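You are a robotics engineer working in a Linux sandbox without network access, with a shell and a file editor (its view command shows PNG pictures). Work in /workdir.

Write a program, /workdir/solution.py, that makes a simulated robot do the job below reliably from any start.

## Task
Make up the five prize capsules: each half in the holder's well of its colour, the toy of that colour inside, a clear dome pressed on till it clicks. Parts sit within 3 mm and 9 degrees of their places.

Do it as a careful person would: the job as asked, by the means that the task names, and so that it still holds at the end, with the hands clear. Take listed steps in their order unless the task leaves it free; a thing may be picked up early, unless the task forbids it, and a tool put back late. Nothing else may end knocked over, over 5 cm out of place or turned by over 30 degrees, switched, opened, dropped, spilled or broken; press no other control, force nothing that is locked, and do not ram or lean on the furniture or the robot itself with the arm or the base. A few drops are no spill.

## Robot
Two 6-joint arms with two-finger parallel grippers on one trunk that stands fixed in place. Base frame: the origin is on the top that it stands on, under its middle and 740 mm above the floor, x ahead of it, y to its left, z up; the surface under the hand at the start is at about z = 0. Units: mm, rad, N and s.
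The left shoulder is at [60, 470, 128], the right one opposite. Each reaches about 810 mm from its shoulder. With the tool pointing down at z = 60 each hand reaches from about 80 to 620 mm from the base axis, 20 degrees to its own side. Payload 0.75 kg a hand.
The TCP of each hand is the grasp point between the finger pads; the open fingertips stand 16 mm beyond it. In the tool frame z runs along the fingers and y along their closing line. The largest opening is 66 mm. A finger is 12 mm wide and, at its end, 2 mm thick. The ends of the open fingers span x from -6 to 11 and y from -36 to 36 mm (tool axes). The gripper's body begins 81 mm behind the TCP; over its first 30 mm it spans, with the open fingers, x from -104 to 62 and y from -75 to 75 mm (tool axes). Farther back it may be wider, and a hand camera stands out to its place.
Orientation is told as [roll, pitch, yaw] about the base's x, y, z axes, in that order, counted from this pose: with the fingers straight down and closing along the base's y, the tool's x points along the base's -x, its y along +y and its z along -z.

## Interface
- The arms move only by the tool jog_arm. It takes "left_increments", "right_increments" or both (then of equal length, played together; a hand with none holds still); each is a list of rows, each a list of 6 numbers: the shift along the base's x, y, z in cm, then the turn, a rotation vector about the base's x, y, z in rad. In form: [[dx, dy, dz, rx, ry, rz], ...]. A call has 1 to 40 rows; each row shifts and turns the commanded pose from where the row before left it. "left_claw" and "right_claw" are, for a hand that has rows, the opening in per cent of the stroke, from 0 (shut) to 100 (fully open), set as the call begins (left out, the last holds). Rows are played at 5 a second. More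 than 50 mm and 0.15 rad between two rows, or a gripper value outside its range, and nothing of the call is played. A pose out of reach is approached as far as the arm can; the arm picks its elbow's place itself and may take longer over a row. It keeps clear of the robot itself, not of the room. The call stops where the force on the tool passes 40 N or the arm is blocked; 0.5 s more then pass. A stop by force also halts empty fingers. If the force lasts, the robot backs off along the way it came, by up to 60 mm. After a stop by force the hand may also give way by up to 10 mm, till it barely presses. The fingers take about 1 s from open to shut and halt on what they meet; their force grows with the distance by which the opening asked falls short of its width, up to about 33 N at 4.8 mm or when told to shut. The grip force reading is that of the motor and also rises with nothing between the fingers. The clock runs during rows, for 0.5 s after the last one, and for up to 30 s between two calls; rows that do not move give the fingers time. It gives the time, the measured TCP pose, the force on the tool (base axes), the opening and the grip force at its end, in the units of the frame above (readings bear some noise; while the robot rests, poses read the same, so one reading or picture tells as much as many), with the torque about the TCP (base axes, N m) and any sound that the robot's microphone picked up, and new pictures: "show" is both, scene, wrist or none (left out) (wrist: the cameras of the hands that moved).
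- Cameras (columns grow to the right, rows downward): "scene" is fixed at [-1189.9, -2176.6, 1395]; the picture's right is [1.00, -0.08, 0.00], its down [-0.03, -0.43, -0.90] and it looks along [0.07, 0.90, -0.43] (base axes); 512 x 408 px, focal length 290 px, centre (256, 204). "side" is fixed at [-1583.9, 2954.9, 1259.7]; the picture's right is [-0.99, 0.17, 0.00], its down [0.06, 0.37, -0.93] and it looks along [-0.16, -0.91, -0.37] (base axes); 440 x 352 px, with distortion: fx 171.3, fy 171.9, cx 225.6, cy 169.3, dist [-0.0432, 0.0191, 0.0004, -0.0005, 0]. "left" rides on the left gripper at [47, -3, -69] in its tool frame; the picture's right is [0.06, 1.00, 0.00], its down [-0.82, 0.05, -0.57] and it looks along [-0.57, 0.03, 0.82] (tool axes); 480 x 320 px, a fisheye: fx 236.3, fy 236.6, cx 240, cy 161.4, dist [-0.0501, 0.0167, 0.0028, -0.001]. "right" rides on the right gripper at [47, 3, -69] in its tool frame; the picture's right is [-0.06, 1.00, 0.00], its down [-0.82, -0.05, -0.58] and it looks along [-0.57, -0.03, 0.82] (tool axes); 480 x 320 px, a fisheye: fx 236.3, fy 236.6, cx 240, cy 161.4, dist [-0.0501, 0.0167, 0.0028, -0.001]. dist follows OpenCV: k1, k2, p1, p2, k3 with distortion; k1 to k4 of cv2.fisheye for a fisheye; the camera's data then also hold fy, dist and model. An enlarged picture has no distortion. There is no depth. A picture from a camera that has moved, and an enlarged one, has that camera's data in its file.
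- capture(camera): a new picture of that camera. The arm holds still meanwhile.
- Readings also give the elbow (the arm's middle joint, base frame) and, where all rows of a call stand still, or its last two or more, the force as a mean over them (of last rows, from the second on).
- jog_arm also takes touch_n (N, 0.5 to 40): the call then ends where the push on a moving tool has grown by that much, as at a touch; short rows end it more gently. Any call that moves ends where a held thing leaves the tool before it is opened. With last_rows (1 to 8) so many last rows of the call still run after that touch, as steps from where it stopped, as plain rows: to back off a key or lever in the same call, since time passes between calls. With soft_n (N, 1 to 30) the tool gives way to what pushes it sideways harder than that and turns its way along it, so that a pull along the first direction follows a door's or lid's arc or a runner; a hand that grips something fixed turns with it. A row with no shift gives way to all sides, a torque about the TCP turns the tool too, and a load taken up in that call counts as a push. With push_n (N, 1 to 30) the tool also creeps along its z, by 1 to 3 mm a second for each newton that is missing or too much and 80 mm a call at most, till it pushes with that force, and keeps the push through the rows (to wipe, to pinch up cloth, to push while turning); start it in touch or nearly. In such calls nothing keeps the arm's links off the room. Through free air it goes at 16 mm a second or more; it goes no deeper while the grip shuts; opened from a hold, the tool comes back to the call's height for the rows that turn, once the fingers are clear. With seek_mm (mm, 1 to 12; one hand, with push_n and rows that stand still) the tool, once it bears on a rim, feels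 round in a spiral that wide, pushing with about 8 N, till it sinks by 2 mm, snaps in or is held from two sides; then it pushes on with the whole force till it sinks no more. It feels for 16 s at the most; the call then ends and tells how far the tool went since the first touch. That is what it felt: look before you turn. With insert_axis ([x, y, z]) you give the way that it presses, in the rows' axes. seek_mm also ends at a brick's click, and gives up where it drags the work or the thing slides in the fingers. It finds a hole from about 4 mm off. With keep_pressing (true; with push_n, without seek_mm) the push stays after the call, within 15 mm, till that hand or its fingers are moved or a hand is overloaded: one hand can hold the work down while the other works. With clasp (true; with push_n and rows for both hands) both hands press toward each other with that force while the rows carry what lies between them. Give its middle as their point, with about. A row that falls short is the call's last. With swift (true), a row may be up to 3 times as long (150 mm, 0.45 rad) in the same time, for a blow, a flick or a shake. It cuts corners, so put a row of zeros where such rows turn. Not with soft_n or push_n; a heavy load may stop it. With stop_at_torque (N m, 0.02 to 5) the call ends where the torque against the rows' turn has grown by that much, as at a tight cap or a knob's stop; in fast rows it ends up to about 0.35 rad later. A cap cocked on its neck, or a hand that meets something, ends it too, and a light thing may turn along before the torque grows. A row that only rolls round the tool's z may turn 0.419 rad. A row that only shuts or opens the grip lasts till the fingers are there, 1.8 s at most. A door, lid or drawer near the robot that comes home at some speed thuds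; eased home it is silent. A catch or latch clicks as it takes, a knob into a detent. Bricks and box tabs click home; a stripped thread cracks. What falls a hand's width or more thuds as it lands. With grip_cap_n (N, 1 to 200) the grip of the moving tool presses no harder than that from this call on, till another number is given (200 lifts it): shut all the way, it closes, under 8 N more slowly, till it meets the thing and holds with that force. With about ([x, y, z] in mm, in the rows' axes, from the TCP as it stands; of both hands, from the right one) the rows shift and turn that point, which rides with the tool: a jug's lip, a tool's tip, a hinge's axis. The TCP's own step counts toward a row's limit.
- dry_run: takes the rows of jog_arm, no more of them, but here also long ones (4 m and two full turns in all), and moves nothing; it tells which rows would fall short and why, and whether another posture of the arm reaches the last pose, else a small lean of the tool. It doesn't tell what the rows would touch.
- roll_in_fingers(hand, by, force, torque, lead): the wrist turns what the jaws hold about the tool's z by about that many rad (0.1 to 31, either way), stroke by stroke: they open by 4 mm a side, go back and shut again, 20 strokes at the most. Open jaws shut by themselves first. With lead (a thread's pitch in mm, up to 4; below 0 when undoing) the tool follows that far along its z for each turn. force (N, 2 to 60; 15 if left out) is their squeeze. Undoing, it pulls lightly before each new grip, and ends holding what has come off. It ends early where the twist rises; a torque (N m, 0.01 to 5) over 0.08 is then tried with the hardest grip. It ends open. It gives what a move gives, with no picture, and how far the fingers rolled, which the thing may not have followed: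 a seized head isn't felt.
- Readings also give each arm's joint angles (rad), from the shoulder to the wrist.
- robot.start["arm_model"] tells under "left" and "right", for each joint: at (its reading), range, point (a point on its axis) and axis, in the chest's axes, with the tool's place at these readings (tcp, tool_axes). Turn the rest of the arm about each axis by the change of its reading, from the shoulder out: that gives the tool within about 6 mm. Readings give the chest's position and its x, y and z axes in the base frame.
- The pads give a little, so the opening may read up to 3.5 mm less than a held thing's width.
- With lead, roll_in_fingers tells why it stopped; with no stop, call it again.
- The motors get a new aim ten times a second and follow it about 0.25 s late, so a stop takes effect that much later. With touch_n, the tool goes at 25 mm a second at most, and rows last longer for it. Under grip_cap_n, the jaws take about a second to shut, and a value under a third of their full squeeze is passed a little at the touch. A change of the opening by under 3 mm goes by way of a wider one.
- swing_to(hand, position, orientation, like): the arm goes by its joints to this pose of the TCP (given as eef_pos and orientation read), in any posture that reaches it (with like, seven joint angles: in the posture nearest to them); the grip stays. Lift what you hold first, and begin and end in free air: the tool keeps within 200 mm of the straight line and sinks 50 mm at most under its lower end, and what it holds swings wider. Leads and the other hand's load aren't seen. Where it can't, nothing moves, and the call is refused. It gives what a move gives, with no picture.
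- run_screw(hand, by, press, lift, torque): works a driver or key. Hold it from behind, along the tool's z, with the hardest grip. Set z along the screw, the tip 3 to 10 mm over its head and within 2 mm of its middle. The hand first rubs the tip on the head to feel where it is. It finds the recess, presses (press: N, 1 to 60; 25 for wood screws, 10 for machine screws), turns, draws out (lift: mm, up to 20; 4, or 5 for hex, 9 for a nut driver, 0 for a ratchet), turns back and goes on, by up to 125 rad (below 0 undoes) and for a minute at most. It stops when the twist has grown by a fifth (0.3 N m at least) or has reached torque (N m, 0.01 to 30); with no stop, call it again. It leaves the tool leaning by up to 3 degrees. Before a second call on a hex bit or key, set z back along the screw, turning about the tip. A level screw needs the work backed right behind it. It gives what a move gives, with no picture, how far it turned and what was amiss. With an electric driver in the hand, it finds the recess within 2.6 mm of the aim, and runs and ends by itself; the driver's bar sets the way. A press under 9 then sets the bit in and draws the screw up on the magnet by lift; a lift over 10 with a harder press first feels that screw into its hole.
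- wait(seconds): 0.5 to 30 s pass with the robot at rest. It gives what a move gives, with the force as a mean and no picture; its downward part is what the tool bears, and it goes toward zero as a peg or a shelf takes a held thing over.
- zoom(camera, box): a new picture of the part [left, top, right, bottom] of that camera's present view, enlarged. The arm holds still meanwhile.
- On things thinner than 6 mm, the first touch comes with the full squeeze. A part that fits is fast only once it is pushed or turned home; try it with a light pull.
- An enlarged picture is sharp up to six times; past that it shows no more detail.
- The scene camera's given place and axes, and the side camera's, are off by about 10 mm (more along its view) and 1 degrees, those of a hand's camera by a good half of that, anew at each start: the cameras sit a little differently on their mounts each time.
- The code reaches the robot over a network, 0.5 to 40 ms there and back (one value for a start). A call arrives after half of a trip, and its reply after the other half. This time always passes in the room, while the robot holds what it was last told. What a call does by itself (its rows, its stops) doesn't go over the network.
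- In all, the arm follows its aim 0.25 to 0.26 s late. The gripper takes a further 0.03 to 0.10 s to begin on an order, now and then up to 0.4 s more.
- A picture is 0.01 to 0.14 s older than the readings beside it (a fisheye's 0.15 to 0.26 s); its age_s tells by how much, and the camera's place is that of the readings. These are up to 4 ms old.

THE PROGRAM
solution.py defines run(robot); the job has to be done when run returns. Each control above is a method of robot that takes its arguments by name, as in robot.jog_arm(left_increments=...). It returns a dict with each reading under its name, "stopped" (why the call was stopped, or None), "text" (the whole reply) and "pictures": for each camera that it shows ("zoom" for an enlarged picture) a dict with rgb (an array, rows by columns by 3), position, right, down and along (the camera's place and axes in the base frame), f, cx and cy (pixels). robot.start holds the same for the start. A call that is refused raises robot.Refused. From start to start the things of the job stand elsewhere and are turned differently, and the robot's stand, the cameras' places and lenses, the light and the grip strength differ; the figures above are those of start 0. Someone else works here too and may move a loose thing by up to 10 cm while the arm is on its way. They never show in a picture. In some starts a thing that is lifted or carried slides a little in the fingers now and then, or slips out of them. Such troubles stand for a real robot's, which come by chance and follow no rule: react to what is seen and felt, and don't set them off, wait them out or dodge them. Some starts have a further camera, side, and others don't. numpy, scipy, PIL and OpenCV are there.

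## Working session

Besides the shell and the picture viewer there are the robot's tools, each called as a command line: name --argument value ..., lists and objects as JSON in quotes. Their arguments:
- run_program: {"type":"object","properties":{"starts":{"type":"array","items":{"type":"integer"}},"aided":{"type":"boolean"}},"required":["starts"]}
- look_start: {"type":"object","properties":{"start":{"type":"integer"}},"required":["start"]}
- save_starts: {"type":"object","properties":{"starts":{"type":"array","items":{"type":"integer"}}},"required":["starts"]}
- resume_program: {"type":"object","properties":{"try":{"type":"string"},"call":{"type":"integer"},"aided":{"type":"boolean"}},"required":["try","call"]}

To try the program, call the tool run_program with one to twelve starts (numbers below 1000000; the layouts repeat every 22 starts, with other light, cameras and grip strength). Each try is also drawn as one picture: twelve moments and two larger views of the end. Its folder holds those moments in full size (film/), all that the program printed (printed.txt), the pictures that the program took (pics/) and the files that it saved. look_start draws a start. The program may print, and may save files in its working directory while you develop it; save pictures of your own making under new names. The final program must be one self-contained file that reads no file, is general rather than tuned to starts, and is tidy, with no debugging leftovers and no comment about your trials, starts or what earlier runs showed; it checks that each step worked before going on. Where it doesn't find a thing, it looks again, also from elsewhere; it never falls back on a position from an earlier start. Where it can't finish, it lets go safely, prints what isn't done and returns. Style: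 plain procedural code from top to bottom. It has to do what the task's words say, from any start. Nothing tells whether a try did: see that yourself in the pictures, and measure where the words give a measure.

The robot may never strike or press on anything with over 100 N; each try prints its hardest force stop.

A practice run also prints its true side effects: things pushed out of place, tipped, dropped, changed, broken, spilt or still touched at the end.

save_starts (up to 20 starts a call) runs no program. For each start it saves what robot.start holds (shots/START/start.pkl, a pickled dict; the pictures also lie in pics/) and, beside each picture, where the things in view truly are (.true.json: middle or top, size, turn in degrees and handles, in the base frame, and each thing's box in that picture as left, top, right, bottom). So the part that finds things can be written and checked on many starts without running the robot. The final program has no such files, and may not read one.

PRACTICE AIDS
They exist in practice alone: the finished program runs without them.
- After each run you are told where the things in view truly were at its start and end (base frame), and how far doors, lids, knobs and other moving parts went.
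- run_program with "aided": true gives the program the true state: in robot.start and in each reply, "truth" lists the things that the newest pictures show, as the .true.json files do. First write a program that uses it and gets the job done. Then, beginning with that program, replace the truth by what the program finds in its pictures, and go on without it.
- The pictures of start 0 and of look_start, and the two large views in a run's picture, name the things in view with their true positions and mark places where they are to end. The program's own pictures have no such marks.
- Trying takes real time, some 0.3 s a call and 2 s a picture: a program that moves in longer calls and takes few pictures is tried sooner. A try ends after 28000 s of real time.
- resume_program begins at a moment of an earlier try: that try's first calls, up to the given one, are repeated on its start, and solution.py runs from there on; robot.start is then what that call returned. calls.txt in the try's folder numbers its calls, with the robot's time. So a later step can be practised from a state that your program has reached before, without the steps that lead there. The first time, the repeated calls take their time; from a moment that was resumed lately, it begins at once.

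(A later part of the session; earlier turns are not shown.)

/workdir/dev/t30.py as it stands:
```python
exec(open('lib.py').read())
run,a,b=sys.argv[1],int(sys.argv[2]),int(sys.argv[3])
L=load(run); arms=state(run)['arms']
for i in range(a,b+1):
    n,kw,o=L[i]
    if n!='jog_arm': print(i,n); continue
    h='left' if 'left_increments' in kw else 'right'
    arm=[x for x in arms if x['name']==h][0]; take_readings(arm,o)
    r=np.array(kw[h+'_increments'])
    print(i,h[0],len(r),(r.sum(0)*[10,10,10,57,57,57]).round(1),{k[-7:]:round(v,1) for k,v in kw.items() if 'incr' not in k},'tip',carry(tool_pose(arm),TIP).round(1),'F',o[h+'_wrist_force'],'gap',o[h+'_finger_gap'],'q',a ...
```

```bash
cd /workdir/dev; cat src/50_parts.py src/60_map.py src/70_plan.py
```

```text
# ---------------------------------------------------------------- parts from close by

def edge_maps(view):
    """For eight directions, how clearly each pixel lies on an edge that faces that way (0 to 1)."""
    image = np.log(balanced(view, 1.2) + 0.15)
    across, down = (cv2.Sobel(image, cv2.CV_32F, *order, ksize=3) / 8 for order in ((1, 0), (0, 1)))
    level = cv2.dilate(np.hypot(across, down).max(2), np.ones((5, 5))) + 0.008
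    slopes = [np.abs(across * x + down * y).max(2) for x, y, _ in circle(16)[:8].astype(np.float32)]
    level[[0, -1]] = level[:, [0, -1]] = np.inf
    return np.array([np.maximum(slopes[way] - slopes[way - 4], 0) / level for way in range(8)])


def round_edges(view, pose, shape):
    """Points of a round part that show as edges, in its own frame, and the way that each edge faces."""
    local = inverse(view["camera"]) @ pose
    normals, points, angles = circle(64)[:, :2], [], []
    for profile in shape["walls"]:
        skin = np.vstack([circle(120) * radius + UP * height for radius, height in profile])
        points.append(skin[(pixels(view, carry(local, skin)) @ normals.T).argmax(0)])
        angles.append(np.arctan2(normals[:, 1], normals[:, 0]))
    for radius, height in shape["lines"]:
        points.append(circle(40) * radius + UP * height)
        spots = pixels(view, carry(local, points[-1]))
        tangent = np.roll(spots, -1, 0) - np.roll(spots, 1, 0)
        angles.append(np.arctan2(tangent[:, 0], -tangent[:, 1]))
    return np.vstack(points), np.round(np.concatenate(angles) * 8 / np.pi).astype(int) % 8


def fit_round(view, shape, guess, play, axes=np.eye(3)):
    """Search round a guessed pose for the one that fits the edges best. Gives it and its score (0 to 1).

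    play tells how far the part may be off, in mm: its rim turned about each of the axes, then shifted along them.
    """
    maps, to_camera, play = edge_maps(view), inverse(view["camera"]), np.array(play, float)
    per_mm = view["f"] / carry(to_camera, guess[:3, 3])[2]

    def placed(change):
        middle = carry(guess, UP * 12)
        rotation = turn(axes @ change[:3] / 25)
        return frame(rotation, middle + axes @ change[3:] - rotation @ middle) @ guess

    def best_near(change, counts, step, blurred, keep):
        points, ways = round_edges(view, placed(change), shape)
        spots = project(view, carry(placed(change), points))
        slopes = np.array([project(view, carry(placed(change + one), points)) - spots for one in np.eye(6)])
        grid = np.stack(np.meshgrid(*[np.arange(-n, n + 1) * step for n in counts]), -1).reshape(-1, 6)
        grid = grid[(np.abs(change + grid) <= play + 1e-6).all(1)]
        trials = spots.astype(np.float32) + np.tensordot(grid.astype(np.float32), slopes.astype(np.float32), 1)
        trials = np.clip(trials + 0.5, 0, maps.shape[1] - 1).astype(np.int16)
        scores, found = blurred[ways, trials[..., 1], trials[..., 0]].mean(1), []
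        while len(found) < keep and scores.max() > -1:
            best = scores.argmax()
            found.append((scores[best], change + grid[best]))
            scores[np.abs(grid - grid[best]).max(1) < 1.5 * step] = -1
        return found

    found = [(0.0, np.zeros(6))]
    for step, keep in ((1.6, 8), (0.8, 4), (0.4, 2), (0.2, 1)):
        size = 2 * int(0.6 * step * per_mm) + 1
        blurred = np.array([cv2.dilate(one, cv2.getStructuringElement(cv2.MORPH_ELLIPSE, (size, size)))
                            for one in maps])
        counts = (play / step).astype(int) if step > 1 else np.minimum(play / step, 2).astype(int)
        each_keeps = keep // len(found) or 1
        found = [each for _, change in found for each in best_near(change, counts, step, blurred, each_keeps)]
        found = sorted(found, key=lambda each: -each[0])[:keep]
    return placed(found[0][1]), float(found[0][0])


def colour_share(view, colour, points):
    """The share of these points that show this colour."""
    return colour_masks(sample(balanced(view), project(view, points)[None]), 0.1)[colour].mean()


def plan_view(view, height):
    """For each pixel, the point that it shows at this height."""
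    return on_plane(view, np.dstack(np.mgrid[0:VIEW_SIZE, 0:VIEW_SIZE][::-1]), height)


def toy_outline(view, colour, foot, play):
    """The ground plan of the toy of this colour that stands within play of foot, or None."""
    image, middle = balanced(view, 1.0), foot + UP * 10
    away = np.linalg.norm(plan_view(view, middle[2]) - middle, axis=2)
    masks = colour_masks(image, 0.1)
    own = masks.pop(colour)
    vivid = own | (image.min(2) < 0.55 * image.max(2)) & (image.max(2) > 0.5) & ~np.any(list(masks.values()), 0)
    vivid = cv2.morphologyEx((vivid & (away < 36)).astype(np.uint8), cv2.MORPH_OPEN, np.ones((3, 3)))
    count, labels = cv2.connectedComponents(cv2.dilate(vivid, np.ones((9, 9))))
    if count < 2:
        return None
    blob = (labels == 1 + np.bincount(labels[own & (away < 10 + play)], minlength=count)[1:].argmax()) & (vivid > 0)
    outline = on_plane(view, cv2.convexHull(np.argwhere(blob)[:, ::-1].astype(np.int32))[:, 0], middle[2])
    sides = cv2.minAreaRect(outline[:, :2].astype(np.float32))[1]
    # Seen slantwise, its height makes it look longer along the line of sight.
    sight = middle - view["camera"][:3, 3]
    way, slant = unit(sight * [1, 1, 0]), np.linalg.norm(sight[:2]) / -sight[2]
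    if own[blob].mean() < 0.4 or away[blob].min() > 10 + play or not 11 < min(sides) <= max(sides) < 38 + 16 * slant:
        return None
    along = outline @ way
    excess = min(8 * slant / np.ptp(along), 0.35)
    return outline - np.outer(along - (along.min() + along.max()) / 2, way) * excess - UP * 10


def line_of_eyes(view, foot):
    """The direction of the line through the frog's two white eyes, or None."""
    places, pale = plan_view(view, foot[2] + 15), balanced(view, 1.0).min(2)
    away = np.linalg.norm((places - foot)[..., :2], axis=2)
    eyes = (away < 15) & (pale > max(0.75 * pale[away < 15].max(initial=0), 1.3 * np.median(pale[away < 32])))
    eyes = cv2.morphologyEx(eyes.astype(np.uint8), cv2.MORPH_OPEN, np.ones((5, 5))) > 0
    if eyes.sum() < 20:
        return None
    spreads, axes = np.linalg.eigh(np.cov(places[eyes][:, :2].T))
    return np.arctan2(axes[1, 1], axes[0, 1]) if spreads[0] < 2.2 ** 2 and 2.8 ** 2 < spreads[1] < 6 ** 2 else None


def toy_grips(view, colour, outline):
    """The yaws at which the hand can take a toy, each with a cost: across its back, but the frog from nose to tail."""
    flat = outline[:, :2].astype(np.float32)
    moments = cv2.moments(flat)
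    yaw, crosswise = np.arctan2(2 * moments["mu11"], moments["mu20"] - moments["mu02"]) / 2, 30.0
    if TOYS[colour] == "die":
        yaw, crosswise = np.radians(cv2.minAreaRect(flat)[2]), 0.0
    elif TOYS[colour] == "frog":
        eyes = line_of_eyes(view, middle_of(outline, 0.0))
        yaw, crosswise = (yaw, 0.0) if eyes is None else (eyes, 7.0)
    return [(yaw, 0.0), (yaw + np.pi / 2, crosswise)]


def holds_toy(view, foot):
    """Whether edges show on the floor of the half that stands at foot; an empty one is smooth."""
    cells = np.moveaxis(np.mgrid[-12:12.1:0.4, -12:12.1:0.4, 0:1], 0, -1)[:, :, 0]
    spots = project(view, foot + cells + UP * 8)
    through = on_plane(view, spots, foot[2] + PART_SIZE["half"][1]) - foot
    seen = (np.linalg.norm(cells, axis=2) < 10.5) & (np.linalg.norm(through[..., :2], axis=2) < MOUTH_RADIUS - 4)
    image = np.log(np.nan_to_num(sample(balanced(view, 1.5), spots)).max(2) + 0.1)
    detail = np.abs(cv2.GaussianBlur(image, (0, 0), 1.2) - cv2.GaussianBlur(image, (0, 0), 2.8))
    return seen.any() and np.percentile(detail[seen], 90) > 0.028


def middle_of(outline, yaw):
    """The middle of an outline's extent along and across this direction."""
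    axes = turn(UP * yaw)
    local = outline @ axes
    return axes @ (local.min(0) + local.max(0)) / 2


# ---------------------------------------------------------------- what stands where

def is_table(image):
    top, bottom = image.max(-1), image.min(-1)
    return (top - bottom < 0.17 * top) & (bottom > 0.42) & (top < 1.55)


def top_view(view, height):
    """The picture laid on the map's grid at this height (nan where unseen), and how slantwise it sees each cell."""
    image = balanced(view)
    image[finger_mask(view) > 0] = np.nan
    eye = view["camera"][:3, 3]
    slant = np.linalg.norm(GRID[..., :2] - eye[:2], axis=2) / (eye[2] - height)
    top = sample(image, project(view, GRID + UP * height))
    top[slant > 1.8] = np.nan
    return top, slant


def on_holder(world, places, margin=0.0):
    return (np.abs(carry(inverse(world["holder"]), places)[..., :2]) < HOLDER_SIZE[:2] / 2 + margin).all(-1)


def find_coloured(view):
    """The halves and toys that stand free on the table in this view."""
    image, fingers, eye = balanced(view), finger_mask(view), view["camera"][:3, 3]
    table, found = is_table(image), []
    for colour, mask in colour_masks(image, 0.05).items():
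        mask = cv2.morphologyEx(mask.astype(np.uint8), cv2.MORPH_CLOSE, np.ones((3, 3)))
        for contour in cv2.findContours(mask, cv2.RETR_EXTERNAL, cv2.CHAIN_APPROX_NONE)[0]:
            spots = contour[:, 0]
            if len(spots) < 10 or spots.min() < 2 or spots.max() > 477 or fingers[spots[:, 1], spots[:, 0]].any():
                continue
            directions = rays(view, spots)
            place = on_plane(view, project(view, eye + 100 * unit(directions.mean(0))), 12.0)
            slant, distance = apart(place, eye) / (eye[2] - 12), np.linalg.norm(place - eye)
            across = unit(np.cross(place - eye, view["camera"][:3, 1]))
            flat = np.c_[directions @ across, directions @ np.cross(unit(place - eye), across)] * distance
            size = np.sqrt(cv2.contourArea(cv2.convexHull(flat.astype(np.float32))) * 4 / np.pi)
            blob = cv2.fillConvexPoly(np.zeros_like(mask), cv2.convexHull(contour), 1)
            rim = cv2.dilate(blob, np.ones((11, 11))) - cv2.dilate(blob, np.ones((5, 5)))
            if slant < 1.5 and 12 < size < 68 and table[rim > 0].mean() > 0.55:
                found.append((size, {"kind": "half" if size > 38 else "toy", "colour": colour,
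                                     "place": place * [1, 1, 0], "doubt": distance * (1 + slant)}))
    parts = []
    for _, part in sorted(found, key=lambda each: -each[0]):
        if all(apart(part["place"], other["place"]) > (32 if other["kind"] == "half" else 16) for other in parts):
            parts.append(part)
    return parts


def find_domes(view):
    """Where domes may be, each with a score: discs of their size that are lighter than the table on all sides."""
    top, slant = top_view(view, 10.0)
    grey = np.where(np.ptp(top, axis=2) < 0.17 * top.max(2), np.log(top.mean(2)), np.nan).astype(np.float32)

    def at(offset):
        return np.roll(grey, -np.round(offset / GRID_STEP).astype(int), (0, 1))

    steps = []
    for way in circle(16)[:, :2]:
        inner, outer = np.fmax(at(way * 15), at(way * 21)), at(way * 32)
        steps.append(inner - outer - np.fmax(outer - at(way * 42), 0))
    steps = np.sort(np.nan_to_num(np.clip(steps, -0.05, 0.12), nan=-0.02), 0)
    score = steps[:12].mean(0) * (slant < 1.1) * (cv2.medianBlur(np.nan_to_num(top.mean(2), nan=2.0), 5) < 1.7)
    score = cv2.GaussianBlur(score.astype(np.float32), (0, 0), 0.7)
    peaks = np.argwhere((score > 0.035) & (score == cv2.dilate(score, np.ones((21, 21)))))
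    return [(float(score[i, j]), GRID[i, j].copy()) for i, j in peaks]


def note_parts(world, view):
    """Bring the lists of loose parts and of possible domes up to date from a wide view."""
    def on_table(place):
        return not on_holder(world, place, 5.0) and room_from_posts(place[None], world["fixed"]) > 10

    world["hints"] += [(score, place) for score, place in find_domes(view) if on_table(place)]
    for part in (part for part in find_coloured(view) if on_table(part["place"])):
        known = loose_part(world, part["kind"], part["colour"])
        if not known:
            world["parts"].append(part)
        elif part["doubt"] < known["doubt"] or (part["doubt"] < 450 and apart(part["place"], known["place"]) > 25):
            known.update(part, grips=None)


def loose_part(world, kind, colour):
    return next((part for part in world["parts"] if (part["kind"], part["colour"]) == (kind, colour)), None)


def forget(world, part):
    world["parts"] = [known for known in world["parts"] if known is not part]


def map_tall_things(world, views):
    """Distance maps of whatever else covers the table, each with its slope: white cards lean away."""
    steepest, mosaic = np.full(GRID.shape[:2], 9.0), np.ones(GRID.shape, np.float32)
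    for view in views:
        top, slant = top_view(view, 0.0)
        better = ~np.isnan(top[..., 0]) & (slant < steepest)
        steepest[better], mosaic[better] = slant[better], top[better]
    covered = ~is_table(mosaic) & ~on_holder(world, GRID, 25.0)
    for x, y, radius, _ in world["fixed"] + [(*part["place"][:2], 25, 0) for part in world["parts"]]:
        covered &= np.hypot(GRID[..., 0] - x, GRID[..., 1] - y) > radius + 15
    covered = cv2.morphologyEx(covered.astype(np.uint8), cv2.MORPH_CLOSE, np.ones((5, 5)))
    count, labels = cv2.connectedComponents(cv2.morphologyEx(covered, cv2.MORPH_OPEN, np.ones((5, 5))))
    masks = {0.0: np.zeros_like(covered), 0.33: np.zeros_like(covered)}
    for label in range(1, count):
        cells = labels == label
        if cells.sum() * GRID_STEP ** 2 > 70 ** 2:
            white = (mosaic[cells].min(1) > 1.3).mean() > 0.35
            masks[0.33 if white else 0.0][cells] = 1
    return [(slope, GRID_STEP * (np.minimum(cv2.distanceTransform(1 - mask, cv2.DIST_L2, 5), 100)
                                 - cv2.distanceTransform(mask, cv2.DIST_L2, 5))) for slope, mask in masks.items()]


def room_from_posts(points, posts):
    """The least distance of points from upright cylinders (x, y, radius, top)."""
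    posts = np.array(posts)
    aside = np.linalg.norm(points[:, None, :2] - posts[:, :2], axis=2) - posts[:, 2]
    return np.maximum(aside, points[:, 2:] - posts[:, 3]).min()


def capsule_top(world, well):
    done = world["wells"][well]
    return SEAT["dome"] + PART_SIZE["dome"][1] if "dome" in done else MOUTH_HEIGHT if done else HOLDER_SIZE[2]


def clearance(world, points, work=None):
    """How far these points stay from everything known, except from the place of work."""
    posts = [part["place"][[0, 1, 2, 2]] * [1, 1, 0, 1] + [0, 0, *PART_SIZE[part["kind"]]] for part in world["parts"]]
    posts += [(*carry(world["holder"], well_in_holder(well))[:2], 25.0, capsule_top(world, well))
              for well in range(5) if world["wells"][well]]
    posts = [post for post in posts if work is None or apart(post, work) > 20]
    room = room_from_posts(points, posts + world["fixed"])
    if work is None or not on_holder(world, work):
        local = np.abs(carry(inverse(world["holder"]), points))
        room = min(room, (local - HOLDER_SIZE * [0.5, 0.5, 1]).max(1).min())
    for slope, distance in world["tall"]:
        cells = (points[:, :2] - np.outer(points[:, 2], [slope, 0]) - GRID[0, 0, :2]) / GRID_STEP
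        cells = np.clip(cells.round().astype(int), 0, np.array(distance.shape) - 1)
        room = min(room, np.maximum(distance[cells[:, 0], cells[:, 1]], points[:, 2] - 280).min())
    return room


# ---------------------------------------------------------------- planning

def finger_points(gap, heights):
    """The fingers' outer edges at these heights above their tips."""
    return np.array([[TIP[0] + x, side * (gap / 2 + 2.6 + 0.38 * height), TIP[2] - height]
                     for height in heights for side in (-1, 1) for x in (-5.2 - 0.16 * height, 5 + 0.4 * height)])


def hand_points(gap):
    """Points on the fingers, the camera, the rail and the bracket opposite the camera."""
    camera = [[x, y, -56] for x in (36, 66) for y in (-16, 0, 16)]
    rail = [[x, y, -81] for x in (-30, 0, 35) for y in (-75, -50, -25, 0, 25, 50, 75)]
    bracket = [[x, y, z] for x, z in ((-65, -81), (-104, -81), (-115, -150)) for y in (-28, 0, 28)]
    return np.vstack([finger_points(gap, (0, 10, 22, 36, 52, 70)), camera, rail, bracket])


def grip_height(part):
    """How high the fingertips take a part: a toy lower each time that it has got away."""
    if part["kind"] == "toy":
        return max(TOY_GRIP_HEIGHT[TOYS[part["colour"]]] - 2.0 * part.get("escapes", 0), 5.0)
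    return GRIP_HEIGHT[part["kind"]]


def hold_of(part, lean=0.0, roll=0.0):
    """How a part that is gripped with this lean and roll sits in the tool frame."""
    height, corner = grip_height(part), 5 * np.sin(abs(lean))
    if part["kind"] == "toy":   # slanting fingers would squeeze it out forward unless they reach low
        height = max(height - 14 * abs(lean), 2.5 + corner + 18 * abs(roll))
    else:
        height += corner
    return inverse(hand_pose([4 * np.tan(lean), 0, height], 0.0, lean, roll))


def holding(place, yaw, hold):
    """The tool pose at which a part with this hold stands upright at a place."""
    return frame(turn(UP * yaw), place) @ inverse(hold)


def open_gap(kind):
    return 36.0 if kind == "toy" else OPEN_GAP


def note_failure(world, arm, place, yaw):
    """Let later plans shun this way of coming to a place."""
    world["failures"].append((arm["name"], place, yaw))


def best_yaw(world, arm, place, hold, gap, grips=None):
    """The cost and the yaw of the best way to stand the hand at a place; a toy's grips narrow the choice."""
    heading, points = bearing(arm, place), hand_points(gap)
    options = [(abs(twist), twist) for twist in np.linspace(-1.6, 1.6, 17)]
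    if grips:
        options = [(cost + 100 * off ** 2, wrap(yaw + way + off - heading))
                   for yaw, cost in grips for way in (0, np.pi) for off in (-0.4, -0.2, -0.1, 0, 0.1, 0.2, 0.4)]
        options = [(cost + abs(twist) / 2, twist) for cost, twist in options if abs(twist) < 2.4]
    failed = [yaw for hand, where, yaw in world["failures"] if hand == arm["name"] and apart(where, place) < 25]
    best = (np.inf, heading)
    for cost, twist in sorted(options):
        if cost >= best[0]:
            break
        pose = holding(place, heading + twist, hold)
        spare = spare_reach(arm, shifted(pose, UP * (50 if place[2] > 8 else 20)))
        if spare > 0:
            cost += (max(0.0, 32 - spare) / 10) ** 2 + (max(0.0, 24 - spare_room(arm, pose)) / 4) ** 2
            cost += 3 * sum(abs(wrap(heading + twist - yaw)) < 0.5 for yaw in failed)
            cost += (max(0.0, 13 - clearance(world, carry(pose, points), place)) / 3) ** 2
            best = min(best, (cost, heading + twist))
    return best


def look_pose(world, arm, place):
    """The pose, as upright as can be, from which the camera looks down on a place from close by, and its yaw."""
    options = []
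    for lean in LEANS:
        hold = frame(hold_of({"kind": "dome"}, lean)[:3, :3], [26.0, 0.0, 84.0])
        cost, yaw = best_yaw(world, arm, place, hold, OPEN_GAP)
        options.append((cost + 25 * abs(lean) + 100 * lean ** 2, -lean, yaw, hold))
    _, _, yaw, hold = min(options, key=lambda option: option[:2])
    return drawn_back(world, arm, holding(place, yaw, hold)), yaw


def plan_grip(world, part, seat, arms):
    """The best hand, hold and yaw to take a part with, and the hand that is to set it in its seat.

    A part that cannot be seated well from that hold is first put down where that hand can take it anew.
    """
    kind, options = part["kind"], []
    lean_cost = {"half": 40.0, "toy": 300.0, "dome": 70.0}[kind]
    seating = {(arm["name"], lean): best_yaw(world, arm, seat, hold_of(part, lean), open_gap(kind) - 10)[0]
               + lean_cost * lean ** 2 for arm in world["arms"] for lean in LEANS}
    taker = min(seating, key=seating.get)
    relayed = seating[taker] + 8.0 * (1 + 3 * part.get("relays", 0))
    tilts = [(lean, 0.0) for lean in LEANS]
    if part.get("grips"):
        tilts += [(lean, roll) for lean in LEANS[::2] for roll in (-0.3, -0.15, 0.15, 0.3)]
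    roll_cost = 100.0 if TOYS.get(part["colour"]) == "frog" else 25.0   # it is too flat for a finger held high
    for arm in arms:
        for lean, roll in tilts:
            hold, onward = hold_of(part, lean, roll), np.inf if roll else seating[arm["name"], lean]
            cost, yaw = best_yaw(world, arm, part["place"], hold, open_gap(kind), part.get("grips"))
            cost += 8 * abs(lean) + roll_cost * abs(roll) + min(onward, relayed)
            options.append({"cost": cost, "arm": arm, "hold": hold, "lean": lean, "yaw": yaw,
                            "direct": onward <= relayed, "taker": taker[0]})
    return min(options, key=lambda option: option["cost"])


def free_spot(world, arm):
    """A free place on the table, and a yaw there, where this hand can leave its part for the hand that seats it."""
    held, here = arm["held"], tool_pose(arm)[:3, 3]
    taker = next(other for other in world["arms"] if other["name"] == held["taker"])
    radius, gap, rough, options = PART_SIZE[held["kind"]][0], open_gap(held["kind"]), [], []
    for place in np.mgrid[70:520:20, -400:401:20, 0:1].reshape(3, -1).T.astype(float):
        spans = [apart(place, each["shoulder"]) for each in (arm, taker)]
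        cost = sum(max(0, span - 530, 250 - span) / 15 for span in spans) + apart(place, here) / 200
        if cost < 16:
            room = clearance(world, place[None] + UP * 10) - radius
            rough.append((cost + max(0, 42 - room) / 5 + 3 * max(0, 14 - room), place))
    for cost, place in sorted(rough, key=lambda option: option[0])[:25]:
        leaving, yaw = best_yaw(world, arm, place, held["hold"], gap)
        grips = [(yaw + (0.0 if held_well(arm) else np.pi / 2), 0.0)] if held["kind"] == "toy" else None
        taking = min(best_yaw(world, taker, place, hold_of(held, lean), gap, grips)[0] + 20 * abs(lean)
                     for lean in LEANS[::2])
        options.append((cost + leaving + min(taking, 50), place, yaw))
    return min(options, key=lambda option: option[0])[1:]


def moving_points(arm):
    """Points of the hand and round the foot of what it holds."""
    points = hand_points(arm["gap"])
    if arm["held"]:
        points = np.vstack([points, carry(arm["held"]["hold"], circle(8) * PART_SIZE[arm["held"]["kind"]][0])])
    return points


def drawn_back(world, arm, pose):
    """The pose, drawn toward the shoulder until it is within reach and clear of tall things."""
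    pose, inward = within_reach(arm, pose), unit((arm["shoulder"] - pose[:3, 3]) * [1, 1, 0])
    for back in range(0, 120, 10):
        if clearance(world, carry(shifted(pose, inward * back), moving_points(arm))) > 8:
            return shifted(pose, inward * back)
    return pose


def travel(robot, world, arm, goal, rest=1, **options):
    """Go to a pose by the lowest path that is clear, with the other hand out of the way."""
    for other in world["arms"]:
        if other is not arm and not other["parked"]:
            park(robot, other)
    start, points = tool_pose(arm), moving_points(arm)

    def raised(pose, height):
        rise = height - carry(pose, points)[:, 2].min()
        return within_reach(arm, shifted(pose, UP * rise)) if rise > 3 else pose

    paths, near = [], apart(goal[:, 3], start[:, 3]) < 70
    for height in range(22 if near else 52, 180, 10):
        a, b = raised(start, height), raised(goal, height)
        count = 2 + int(np.linalg.norm((b - a)[:3, 3]) / 15 + 12 * np.linalg.norm((b - a)[:3, 1]))
        room = min(clearance(world, carry(between(arm, a, b, share), points) - UP * SAG)
                   for share in np.linspace(0, 1, count))
        paths.append((min(room, 6) - height / 100, a, b))
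        if room > 5:
            break
    _, a, b = max(paths, key=lambda path: path[0])
    for stop in [a] * (a is not start) + [b] + [goal] * (b is not goal):
        for _ in range(3):
            reply = move(robot, arm, stop, stride=22.0 if arm["held"] else 40.0,
                         rest=rest if stop is goal else 0, **options)
            if not reply["stopped"]:
                break
        else:
            raise Trouble("the way was blocked")
```

```bash
cd /workdir/dev; cat src/80_job.py
```

```text
# ---------------------------------------------------------------- finding and gripping

def seat_of(world, kind, well):
    return carry(world["holder"], well_in_holder(well, SEAT[kind]))


def known_part(world, kind, well):
    """The loose part that this well needs next, or None. Domes and open capsules are paired from side to side."""
    if kind != "dome":
        return loose_part(world, kind, world["order"][well])
    domes = sorted((part for part in world["parts"] if part["kind"] == kind), key=lambda part: part["place"][1])
    for dome in domes:
        if dome.get("well") == well:
            return dome
    bare = sorted((other for other in range(5) if "dome" not in world["wells"][other]),
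                  key=lambda other: seat_of(world, kind, other)[1])
    return domes[bare.index(well) * len(domes) // len(bare)] if domes else None


def nearest_arm(world, place):
    return min(world["arms"], key=lambda arm: apart(arm["shoulder"], place))


def look_round(robot, world, place, height=170.0):
    """A wide view from above a place, entered in the list of parts."""
    arm = nearest_arm(world, place)
    pose = hand_pose(place * [1, 1, 0] + UP * height, bearing(arm, place))
    travel(robot, world, arm, drawn_back(world, arm, pose), rest=3, gap=OPEN_GAP)
    note_parts(world, take_view(robot, arm))


def follow_hints(robot, world):
    """Look closely at the places where domes may be, the likeliest first, until all of them are known."""
    hints, world["hints"] = sorted(world["hints"], key=lambda hint: -hint[0]), []
    seen = [part["place"] for part in world["parts"] if part["kind"] == "dome"]
    missing = sum("dome" not in done for done in world["wells"]) - len(seen)
    for _, place in hints:
        if missing > 0 and all(apart(place, other) > 16 for other in seen):
            arm, dome = nearest_arm(world, place), {"kind": "dome", "colour": None, "place": place}
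            pose, yaw = look_pose(world, arm, place)
            travel(robot, world, arm, pose, rest=3, gap=OPEN_GAP)
            if measure_part(robot, arm, dome, 14.0) and all(apart(dome["place"], part["place"]) > 25
                                                            for part in world["parts"] if part["kind"] == "dome"):
                world["parts"].append(dome)
                missing -= 1
            else:
                note_failure(world, arm, place, yaw)
            seen.append(dome["place"])


def search(robot, world, kind, well):
    """The part that a well needs next; if it is not known, look all over the table for it."""
    here = seat_of(world, kind, well)
    spots = [np.array([x, y, 0.0]) for x in (110, 290, 470) for y in range(-375, 376, 150)]
    while True:
        follow_hints(robot, world)
        if known_part(world, kind, well):
            return known_part(world, kind, well)
        if not spots:
            raise Trouble("it was not found")
        spots.sort(key=lambda spot: -np.linalg.norm(spot - here))
        here = spots.pop()
        look_round(robot, world, here)


def see_round(view, kind, colour, foot, play):
    """The foot of the upright half or dome that stands within play of this foot, or None."""
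    pose, score = fit_round(view, SHAPES[kind], frame(np.eye(3), foot), play)
    coloured = kind == "dome" or colour_share(view, colour, carry(pose, circle(24) * 21 + UP * 30)) > 0.5
    return pose[:3, 3] if score >= LEAST_SCORE[kind] and coloured else None


def measure_part(robot, arm, part, play):
    """Find a loose part within play of its noted place, and note where it is. Tells whether it is there."""
    kind, place = part["kind"], part["place"]
    view = view_of(robot, arm, place + UP * 13, PART_SIZE[kind][0] + 12 + play)
    if kind != "toy":
        foot = see_round(view, kind, part["colour"], place, [0, 0, 0, play, play, 3.3])
        if foot is not None:
            part.update(place=foot, doubt=100.0)
        return foot is not None
    outline = toy_outline(view, part["colour"], place, play)
    if outline is not None:
        part.update(place=middle_of(outline, 0.0), doubt=100.0, outline=outline,
                    grips=toy_grips(view, part["colour"], outline))
    return outline is not None


def backed_off(pose, distance):
    return shifted(pose, -pose[:3, 2] * distance)


def visit_part(robot, world, part, plan):
    """Go and measure a loose part from above. Tells whether it stands where it was seen."""
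    arm, expected = plan["arm"], part["place"]
    look = drawn_back(world, arm, backed_off(holding(expected, plan["yaw"], plan["hold"]), 70 - grip_height(part)))
    travel(robot, world, arm, look_pose(world, arm, expected)[0] if part["kind"] == "toy" else look, 3, gap=OPEN_GAP)
    note_parts(world, take_view(robot, arm))
    if apart(part["place"], expected) > 25:
        return False
    if measure_part(robot, arm, part, 12.0):
        return True
    note_failure(world, arm, expected, plan["yaw"])
    forget(world, part)
    look_round(robot, world, expected)
    return False


def close_on(robot, world, part, plan):
    """Bring the open fingers round a measured part, see that it is between them and grip. Tells whether they hold."""
    arm, kind, yaw, gap = plan["arm"], part["kind"], plan["yaw"], OPEN_GAP
    if kind == "toy":
        part["place"] = middle_of(part["outline"], yaw)
        gap = max(open_gap(kind), np.ptp(part["outline"] @ turn(UP * yaw)[:, 1]) + 13)
    place, above = part["place"], PART_SIZE[kind][1] - grip_height(part)
    grip = holding(place, yaw, plan["hold"])
    travel(robot, world, arm, backed_off(grip, above + 16), gap=gap)
    move(robot, arm, backed_off(grip, above + 7), stride=6.0)
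    ready = not move(robot, arm, backed_off(grip, 1.5), stride=5.0, touch_n=GUARD_FORCE)["stopped"]
    if ready:
        settle(robot, arm, grip, 1.0, 5)
        jog(robot, arm, [[0.0] * 6])
        ready = np.linalg.norm(tip_error(arm, grip)) < 5 and measure_part(robot, arm, part, 5.0) \
            and apart(part["place"], place) < (6 + 10 * abs(plan["lean"]) if kind == "toy" else 3)
    if ready:
        set_gap(robot, arm, 0.0, grip_cap_n=GRIP_FORCE[kind])
        if 8 < arm["gap"] < 34 if kind == "toy" else 42 < arm["gap"] < 52:
            hold = inverse(tool_pose(arm)) @ frame(turn(UP * yaw), place if kind == "toy" else part["place"])
            hold[1, 3] = 0.0
            arm["held"] = dict(part, hold=hold, gap=arm["gap"], taker=plan["taker"])
            return True
        part["escapes"] = part.get("escapes", 0) + 1
        set_gap(robot, arm, gap)
    note_failure(world, arm, place, yaw)
    move(robot, arm, within_reach(arm, backed_off(tool_pose(arm), 50)), stride=12.0)
    return False


def take_part(robot, world, part, well):
    """Try to pick up a loose part for a well. Gives the plan that worked, or None."""
    seat = seat_of(world, part["kind"], well)
    plan = plan_grip(world, part, seat, world["arms"])
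    if plan["cost"] == np.inf:
        forget(world, part)
        raise Trouble("it is out of reach")
    if not visit_part(robot, world, part, plan):
        return None
    arm, plan = plan["arm"], plan_grip(world, part, seat, [plan["arm"]])
    if plan["cost"] == np.inf or not close_on(robot, world, part, plan):
        return None
    forget(world, part)
    held = arm["held"]
    held["well"] = well
    if held["kind"] == "toy":
        outline = held_outline(robot, arm)
        held["outline"] = carry(inverse(tool_pose(arm) @ held["hold"]), held["outline"]) if outline is None else outline
    rise(robot, arm, 16.0, stride=6.0, rest=0)
    return plan


def held_outline(robot, arm):
    """The ground plan of the held toy about the foot that it is thought to have, or None."""
    foot = held_foot(arm)
    outline = toy_outline(view_of(robot, arm, foot + UP * 13, 36.0), arm["held"]["colour"], foot, 2.0)
    return None if outline is None else carry(inverse(tool_pose(arm) @ arm["held"]["hold"]), outline)


def measure_held(robot, arm):
    """See how the part sits in the fingers now. Tells whether it was seen well."""
    held, tool = arm["held"], tool_pose(arm)
    guess, kind = tool @ held["hold"], held["kind"]
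    if kind == "toy":
        outline = held_outline(robot, arm)
        if outline is None:
            return False
        slides = np.sort(outline[:, 0])[[0, -1]] - np.sort(held["outline"][:, 0])[[0, -1]]
        if np.ptp(slides) < 3:
            held["hold"] = held["hold"] @ frame(np.eye(3), [slides.mean(), 0, 0])
        return np.ptp(slides) < 3
    view = view_of(robot, arm, carry(guess, UP * 13), PART_SIZE[kind][0] + 20)
    pose, score = fit_round(view, SHAPES[kind], guess, [1.6, 1.6, 0, 1.6, 1.6, 1.6], tool[:3, :3])
    far_pose, far_score = fit_round(view, SHAPES[kind], guess, [1.6, 13, 0, 10, 0.8, 10], tool[:3, :3])
    if far_score > score + 0.02:
        pose, score = far_pose, far_score
    if score >= LEAST_SCORE[kind]:
        held["hold"] = inverse(tool) @ pose
    return score >= LEAST_SCORE[kind]


def held_well(arm):
    """Whether the part can be seated as it is held: the fingers must neither reach too low nor stand too wide."""
    held = arm["held"]
    if held["kind"] == "toy":
        return held["gap"] < 24
    return carry(inverse(held["hold"]), finger_points(held["gap"], [0]))[:, 2].min() > LOWEST_GRIP[held["kind"]]


def rise(robot, arm, height, **options):
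    move(robot, arm, within_reach(arm, shifted(tool_pose(arm), UP * height)), **options)


def let_go(robot, arm, gap):
    """Open the fingers and draw them straight up."""
    arm["held"] = None
    set_gap(robot, arm, gap)
    rise(robot, arm, 22.0, stride=6.0, rest=0)
    rise(robot, arm, 35.0, stride=15.0, rest=3)


def press_down(robot, arm, place, yaw, force):
    """Move the held part toward a place below it until it meets this much resistance. Tells whether it did."""
    return bool(move(robot, arm, holding(place, yaw, arm["held"]["hold"]), stride=2.0, touch_n=force)["stopped"])


def put_down(robot, world, arm):
    """Stand the held part on a free place of the table."""
    held = arm["held"]
    place, yaw = free_spot(world, arm)
    travel(robot, world, arm, holding(place + UP * 20, yaw, held["hold"]), rest=3)
    measure_held(robot, arm)
    move(robot, arm, holding(place + UP * 9, yaw, held["hold"]), stride=5.0)
    press_down(robot, arm, place, yaw, 7.0)
    let_go(robot, arm, max(open_gap(held["kind"]), held["gap"] + 12))
    world["parts"].append(dict(held, place=place, doubt=300.0, grips=None, relays=held.get("relays", 0) + 1))


# ---------------------------------------------------------------- seating

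def held_post(arm, tool):
    """The held part as an upright cylinder (x, y, radius, bottom, top) with the tool at this pose."""
    x, y, z = (tool @ arm["held"]["hold"])[:3, 3]
    radius, height = PART_SIZE[arm["held"]["kind"]]
    return x, y, radius + 3, z - 2, z + height + 2


def see_seat(robot, world, arm, well):
    """Where the held part's foot has to go, as this hand sees it from here, or None."""
    kind, expected = arm["held"]["kind"], seat_of(world, "half", well)
    if kind != "half":
        view = view_of(robot, arm, expected + UP * 26, 40.0)
        foot = see_round(view, "half", world["order"][well], expected, [0, 0, 0, 8, 8, 3.2])
        return None if foot is None else foot + UP * (SEAT[kind] - SEAT["half"])
    view = take_view(robot, arm)
    posts = [(*well_in_holder(other)[:2], 26.5, HOLDER_SIZE[2], capsule_top(world, other) + 1)
             for other in range(5) if world["wells"][other]] + [held_post(arm, inverse(world["holder"]) @ view["tool"])]
    guess = inverse(view["camera"]) @ world["holder"]
    pose, count, _ = fit_holder(view, world["order"], guess, posts, (8, 4, 2), 400.0)
    return carry(view["camera"] @ pose, well_in_holder(well, SEAT[kind])) if count >= 60 else None


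def find_holder_again(robot, world, arm):
    """Look for the holder from higher up, and note where it stands now."""
    middle = carry(world["holder"], UP * 170)
    across = np.arctan2(world["holder"][1, 1], world["holder"][0, 1])
    across += np.pi * (abs(wrap(across - bearing(arm, middle))) > np.pi / 2)
    for back, twist in ((0, 0.0), (-70, 0.0), (70, 0.0), (0, 0.7), (0, -0.7)):
        pose = hand_pose(middle + turn(UP * across) @ [40 + back, 0, 0], across + twist)
        travel(robot, world, arm, drawn_back(world, arm, pose), rest=3)
        view = take_view(robot, arm)
        guess = guess_holder(view, world["order"], 8.0)
        if guess is not None:
            pose, count, _ = fit_holder(view, world["order"], guess, (), (12, 7, 4, 2))
            if count >= 70:
                pose = view["camera"] @ pose
                world["holder"] = flat_frame(*pose[:2, 3], np.arctan2(pose[1, 0], pose[0, 0]))
                return


def watching_poses(world, arm, seat, yaw, height):
    """Poses round a well, best first: the well is not hidden, and the held part shows against the bare table."""
    held, view = arm["held"], dict(arm["wide"], arm=arm, gap=arm["gap"])
    fingers, points = finger_mask(view, 4.0).astype(np.float32), moving_points(arm)
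    rim = seat * [1, 1, 0] + circle(24) * 31 + UP * (HOLDER_SIZE[2] if held["kind"] == "half" else 38)
    options = []
    for aside in np.vstack([circle(12) * 50, circle(12) * 72]):
        pose = holding(seat * [1, 1, 0] + aside + UP * height, yaw, held["hold"])
        view["camera"] = pose @ arm["mount"]
        eye = view["camera"][:3, 3]
        spots = project(view, rim)
        hidden = (sample(fingers, spots[None])[0] != 0) | behind_posts(eye, rim, [held_post(arm, pose)])
        hidden |= spots[:, 1] < view["centre"][1] - 0.78 * view["f"]   # beyond the top of the camera's picture
        behind = on_plane(view, project(view, carry(pose @ held["hold"], circle(8) * 18 + UP * 10)), 30.0)
        slant = apart(seat, eye) / (eye[2] - 40)
        cost = 12 * hidden.mean() + 1.5 * (on_holder(world, behind).mean() + slant ** 2) + np.linalg.norm(aside) / 60
        cost += max(0, 12 - spare_reach(arm, pose)) / 3 + max(0, 10 - clearance(world, carry(pose, points)))
        options.append((cost, pose))
    return [pose for _, pose in sorted(options, key=lambda option: option[0])]


def line_up(robot, world, arm, well):
    """Bring the held part beside its well, measure both, and go over the well.

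    Gives the seat and the yaw to set the part in with, or None if it has to be gripped anew.
    """
    held, seat_seen = arm["held"], False
    height = max(capsule_top(world, other) for other in range(5)) + SAG + 8
    for attempt in range(4):
        seat = seat_of(world, held["kind"], well)
        cost, yaw = best_yaw(world, arm, seat, held["hold"], held["gap"] + 8)
        if cost == np.inf or not held_well(arm):
            return None
        pose = watching_poses(world, arm, seat, yaw, height)[2 * attempt]
        travel(robot, world, arm, drawn_back(world, arm, pose), rest=3)
        part_seen, seat = measure_held(robot, arm), see_seat(robot, world, arm, well)
        seat_seen |= seat is not None
        if not seat_seen and attempt == 1:
            find_holder_again(robot, world, arm)
        if seat is not None and part_seen and held_well(arm):
            travel(robot, world, arm, within_reach(arm, holding(seat * [1, 1, 0] + UP * height, yaw, held["hold"])), 0)
            return seat, yaw
    if not seat_seen:
        raise Trouble("its place was not seen")
    return None


def lower_to(robot, arm, place, yaw):
    """Lower the held part to just this place, correcting its course on the way."""
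    goal = holding(place, yaw, arm["held"]["hold"])
    for above in (11.0, 4.0):
        move(robot, arm, shifted(goal, UP * above), stride=8.0)
    settle(robot, arm, goal)


def seat_half(robot, arm, seat, yaw):
    """Set the half into its well. Tells whether it went in and was let go."""
    lower_to(robot, arm, seat + UP * 18, yaw)
    press_down(robot, arm, seat, yaw, 7.0)
    if held_foot(arm)[2] > seat[2] + 7:
        return False
    let_go(robot, arm, 57.0)
    return True


def seat_toy(robot, arm, seat, yaw):
    """Take the toy as deep into the half as the opening fingers fit. Tells whether it went in and was let go."""
    held = arm["held"]
    gap, depth = held["gap"] + 3.6, MOUTH_HEIGHT - SEAT["toy"]
    fingers = carry(inverse(held["hold"]), finger_points(gap, np.arange(0, 30, 0.25)))
    fits = fingers[np.linalg.norm(fingers[:, :2], axis=1) > MOUTH_RADIUS - 1.6, 2].min()
    mouth, place = seat + UP * depth, seat + UP * np.clip(depth - fits, 0.5, depth - 6)
    lower_to(robot, arm, mouth + UP * 2, yaw)
    press_down(robot, arm, place + UP * 2, yaw, 7.0)
    if held_foot(arm)[2] > min(place[2] + 8, mouth[2] - 3):
        return False
    settle(robot, arm, holding(place, yaw, held["hold"]), 1.0, 3)
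    arm["held"], release = None, tool_pose(arm)
    set_gap(robot, arm, gap)
    for narrower in (6.0, 10.0, 14.0):
        # Above the toy the fingers close a little, so that the half cannot cling to them.
        rise(robot, arm, 9.0, stride=4.0)
        rise(robot, arm, 16.0, stride=4.0, gap=gap - narrower)
        set_gap(robot, arm, 46.0)
        if arm["gap"] > 40:
            break
        move(robot, arm, release, stride=2.0, touch_n=7.0)
        set_gap(robot, arm, gap - narrower)
    rise(robot, arm, 36.0, stride=12.0, rest=3)
    return True


def clicked(arm):
    return "snap" in arm["heard"] or "click" in arm["heard"]


def seat_dome(robot, arm, seat, yaw):
    """Press the dome onto the half's neck. Tells whether it went over the neck and was let go."""
    lower_to(robot, arm, seat + UP * 9, yaw)
    for force in (8.0, 13.0):
        press_down(robot, arm, seat - UP * 2.5 * force, yaw, force)
        if clicked(arm):
            break
        if held_foot(arm)[2] > seat[2] + 5:
            return False
    settle(robot, arm, holding(seat, yaw, arm["held"]["hold"]), 1.0, 1)
    let_go(robot, arm, 57.0)
    return True


def press_with_fingertips(robot, arm, top, yaw, forces):
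    """Press on a point with the nearly shut fingertips, with each force in turn until a click is heard."""
    set_gap(robot, arm, 6.0)
    for above in (16.0, 8.0):
        move(robot, arm, within_reach(arm, hand_pose(top + UP * above, yaw)), stride=8.0)
    settle(robot, arm, hand_pose(top + UP * 4, yaw))
    for force in forces:
        if not clicked(arm):
            move(robot, arm, hand_pose(top - UP * 2.5 * force, yaw), stride=2.0, touch_n=force)
    rise(robot, arm, 40.0, stride=8.0)
    set_gap(robot, arm, OPEN_GAP)


def seen_in_well(robot, world, arm, well, foot, play):
    """The parts that a picture from here shows in a well, whose floor lies within play of foot."""
    view, parts = view_of(robot, arm, foot + UP * 26, 42.0), []
    foot = see_round(view, "half", world["order"][well], foot, [1.6, 1.6, 0, play, play, 2.4])
    if foot is not None:
        parts = ["half", "toy"] if holds_toy(view, foot) else ["half"]
    return parts


def review_well(robot, world, well):
    """Look into an open well from up to three sides, and note what it holds."""
    arm, parts = nearest_arm(world, seat_of(world, "half", well)), []
    for attempt in range(3):
        if attempt == 2 and not parts:
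            find_holder_again(robot, world, arm)
        foot = seat_of(world, "half", well)
        pose, yaw = look_pose(world, arm, foot + UP * 20)
        travel(robot, world, arm, pose, rest=3, gap=OPEN_GAP)
        parts = max(parts, seen_in_well(robot, world, arm, well, foot, 6.5), key=len)
        if len(parts) == 2:
            break
        note_failure(world, arm, foot, yaw)
    world["wells"][well] = parts


def confirm(robot, world, arm, kind, well, seat, yaw):
    """Check a part that has just been let go in its place, and note it as done."""
    if kind != "dome":
        if kind not in seen_in_well(robot, world, arm, well, seat + UP * (SEAT["half"] - SEAT[kind]), 4.0):
            raise Trouble("it does not sit in its place")
    elif not clicked(arm):
        press_with_fingertips(robot, arm, seat + UP * (PART_SIZE[kind][1] + 3), yaw, (12.0, 20.0))
        if not clicked(arm):
            world["parts"].append({"kind": kind, "colour": None, "place": seat + UP * 2, "well": well})
            raise Trouble("it did not click")
    elif see_round(view_of(robot, arm, seat, 42.0), kind, None, seat, [1.6, 1.6, 0, 4, 4, 2.4]) is None:
        review_well(robot, world, well)
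        if len(world["wells"][well]) < 2:
            raise Trouble("the capsule has left its well")
    world["wells"][well].append(kind)


def fit_part(robot, world, kind, well):
    """Fetch the part that a well needs next and seat it."""
    seater = {"half": seat_half, "toy": seat_toy, "dome": seat_dome}[kind]
    for _ in range(6):
        plan = take_part(robot, world, search(robot, world, kind, well), well)
        if plan is None:
            continue
        arm = plan["arm"]
        for _ in range(3):
            way_in = plan["direct"] and line_up(robot, world, arm, well)
            if not way_in:
                break
            arm["heard"] = ""
            if seater(robot, arm, *way_in):
                return confirm(robot, world, arm, kind, well, *way_in)
            note_failure(world, arm, *way_in)
            rise(robot, arm, 25.0, stride=6.0)
        put_down(robot, world, arm)
    raise Trouble("it could not be taken and seated")


# ---------------------------------------------------------------- the job

def set_up(robot, arms):
    """Calibrate both hands and map the table."""
    views = []
    for arm in arms:
        park(robot, arm)
    for arm in arms:
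        own = survey(robot, arm)
        park(robot, arm)
        know_camera(arm, own)
        views += own
    order = find_order(robot, arms, views)
    world = {"arms": arms, "order": order, "holder": calibrate_on_holder(robot, arms, order),
             "wells": [[] for _ in order], "parts": [], "hints": [], "failures": [], "fixed": list(STAND)}
    for arm in arms:
        world["fixed"] += [(*arm["shoulder"][:2], 105.0, 22.0), (*arm["shoulder"][:2], 65.0, 150.0)]
    for view in views:
        note_parts(world, place_view(view))
    world["tall"] = map_tall_things(world, views)
    return world


def recover(robot, world, well):
    """After trouble at a well: put down what is still held, look for what has been lost, and look into the well."""
    for _ in range(3):
        try:
            for arm in world["arms"]:
                if arm["held"]:
                    put_down(robot, world, arm)
                if arm["lost"]:
                    lost, arm["lost"] = arm["lost"], None
                    world["parts"].append(dict(lost, doubt=np.inf, grips=None, escapes=lost.get("escapes", 0) + 1))
                    rise(robot, arm, 50.0, stride=12.0)
                    look_round(robot, world, lost["place"], height=120.0)
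            return review_well(robot, world, well)
        except (Trouble, robot.Refused):
            continue


def make_capsules(robot, world):
    """All halves, then all toys, then all domes; a step that fails is tried again after the others of its kind."""
    troubles = {(well, step): [] for well in range(5) for step in range(3)}
    while True:
        due = [(len(done), len(troubles[well, len(done)]), well) for well, done in enumerate(world["wells"])
               if len(done) < 3 and len(troubles[well, len(done)]) < MOST_TROUBLES]
        if not due:
            return troubles
        step, _, well = min(due)
        try:
            fit_part(robot, world, STEPS[step], well)
        except (Trouble, robot.Refused) as trouble:
            troubles[well, step].append(str(trouble))
            recover(robot, world, well)


def run(robot):
    arms = [make_arm(robot.start, hand) for hand in HANDS]
    try:
        world = set_up(robot, arms)
    except (Trouble, robot.Refused) as trouble:
        print("Not done: no capsule is made up, because %s." % trouble)
        return
    troubles = make_capsules(robot, world)
    for arm in arms:
        park(robot, arm)
    for well, done in enumerate(world["wells"]):
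        if len(done) < 3:
            print("Not done: the %s capsule lacks its %s (%s)."
                  % (world["order"][well], ", ".join(STEPS[len(done):]), troubles[well, len(done)][-1]))
```

```bash
cd /workdir/dev; python3 t30.py ../runs/021_start31 104 124 2>&1 | cut -c1-220; ./dl ../runs/021_start31 95 125 160 | head -50
```

```text
104 l 15 [164.5 373.5  74.    0.6   0.1  85.2] {} tip [252.3 468.6 234.2] F [-1.4, -0.9, -2.6] gap 65.9 q  [] 
105 r 16 [-265.2  395.2 -167.5    5.4   -7.3   58.5] {'ht_claw': 100.0} tip [ -9.  -91.1  70.4] F [1.1, -4.8, 0.0] gap 65.9 q  [] 
106 zoom
107 r 4 [ 1.3 -1.  91.1  0.8 -0.1 -0.8] {} tip [ -9.5 -88.9 153. ] F [0.2, 0.5, -2.4] gap 65.9 q  [] 
108 r 12 [ 261.8 -393.    74.7   -4.8    8.7  -57.5] {} tip [ 245.7 -469.3  234. ] F [-2.8, -0.3, -3.2] gap 65.9 q  [] 
109 l 12 [ 417.9 -227.4  -70.3   -8.4  -29.5  -32.5] {'ft_claw': 100.0} tip [680.1 245.4 158.4] F [4.0, -1.3, 4.8] gap 65.9 q  [] 
110 l 6 [ 15.1  -5.2 -95.3   0.3  -0.1  -0.3] {'ft_claw': 100.0} tip [690.4 221.3 123.3] F [-4.7, 2.1, 4.9] gap 65.9 q  [] stopped in row 5 (left hand): the force on the too
111 l 5 [ 10.   19.2 -56.2   1.9   3.3   2.7] {'ft_claw': 100.0} tip [692.5 221.2 125.1] F [-4.6, 2.4, 3.1] gap 65.9 q  [] stopped in row 5 (left hand): the force on the too
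112 l 5 [  6.9  19.6 -58.8   2.4   4.6   2.4] {'ft_claw': 100.0} tip [692.4 221.1 124.9] F [-3.1, 2.6, 3.8] gap 65.9 q  [] stopped in row 4 (left hand): the force on the too
113 l 2 [-4.5  1.7 46.2  0.1  0.4  0.1] {'ft_claw': 100.0} tip [687.4 222.  174.2] F [-9.8, 3.2, -3.5] gap 65.9 q  [] 
114 l 11 [-394.3 -184.3   -4.4   26.8   24.6  -27.3] {'ft_claw': 100.0} tip [285.4  46.2 175.8] F [-3.4, 6.3, -1.6] gap 65.9 q  [] 
115 l 5 [  3.4   3.8 -81.4   0.2   0.3   0.5] {'ft_claw': 100.0} tip [289.6  49.8  97.2] F [0.8, -0.9, 2.0] gap 65.9 q  [] 
116 zoom
117 l 9 [-20.3  -6.1  10.7   0.5  -0.6 -34.7] {'ft_claw': 100.0} tip [272.4  45.7  96.8] F [2.7, -7.1, 0.6] gap 65.9 q  [] 
118 zoom
119 l 19 [ 21.8 -57.2  67.5  -2.1  -0.6  96.2] {} tip [293.5 -13.8 172. ] F [-2.1, 4.2, -1.8] gap 65.9 q  [] 
120 zoom
121 l 8 [  5.9  73.4 -67.4  -1.4   0.8 -27.6] {'ft_claw': 100.0} tip [295.8  58.4  97.3] F [3.5, -6.5, 0.0] gap 65.9 q  [] 
122 zoom
123 l 3 [ 0.8 -1.4 62.3 -0.5 -0.3  0.2] {} tip [296.7  57.  154.3] F [0.7, -0.8, -3.1] gap 65.9 q  [] 
124 l 11 [-44.5 419.8  78.4   1.1  -0.7  27.2] {} tip [250.9 471.4 245.5] F [0.0, 0.5, -1.9] gap 65.9 q  [] 
[98] fit_round -> 0.10 P[209.,-154.2,-3.]tilt0.0 d [11.,-13.2,-3.]
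[98] measure_part -> False [198.,-141.,0.] ()
[102] fit_round -> 0.11 P[99.4,114.,2.8]tilt0.0 d [6.4,-12.,2.8]
[102] measure_part -> False [93.,126.,0.] ()
[106] fit_round -> 0.10 P[-30.8,-95.,-2.8]tilt0.0 d [-12.8,4.,-2.8]
[106] measure_part -> False [-18.,-99.,0.] ()
[110]    ! stopped in row 5 (left hand): the force on the tool passed its limit at 47 N (the readings are from after the stop); the commanded | heard None
[111]    ! stopped in row 5 (left hand): the force on the tool passed its limit at 42 N (the readings are from after the stop); the commanded | heard None
[112]    ! stopped in row 4 (left hand): the force on the tool passed its limit at 40 N (the readings are from after the stop); the commanded | heard None
[112] fit_part TROUBLE the way was blocked
[112] review_well
[116] fit_round -> 0.50 P[276.3,66.8,14.4]tilt3.2 d [-0.2,-0.1,2.4]
[116] seen_in_well -> () [276.5,66.9,12.] ()
[118] fit_round -> 0.44 P[277.5,66.5,14.4]tilt4.1 d [1.,-0.4,2.4]
[118] seen_in_well -> () [276.5,66.9,12.] ()
[118] find_holder_again
[122] fit_round -> 0.48 P[276.3,66.8,14.4]tilt1.7 d [-0.3,0.2,2.4]
[122] seen_in_well -> () [276.6,66.6,12.] ()
[122] review_well -> ()
[122] fit_part ========= half yellow t=200
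[122] follow_hints -> 4
[122] plan_grip -> [452.9,-411.4,0.] right lean 0.00 roll 0.00 twist 0.00 True 0.00
```

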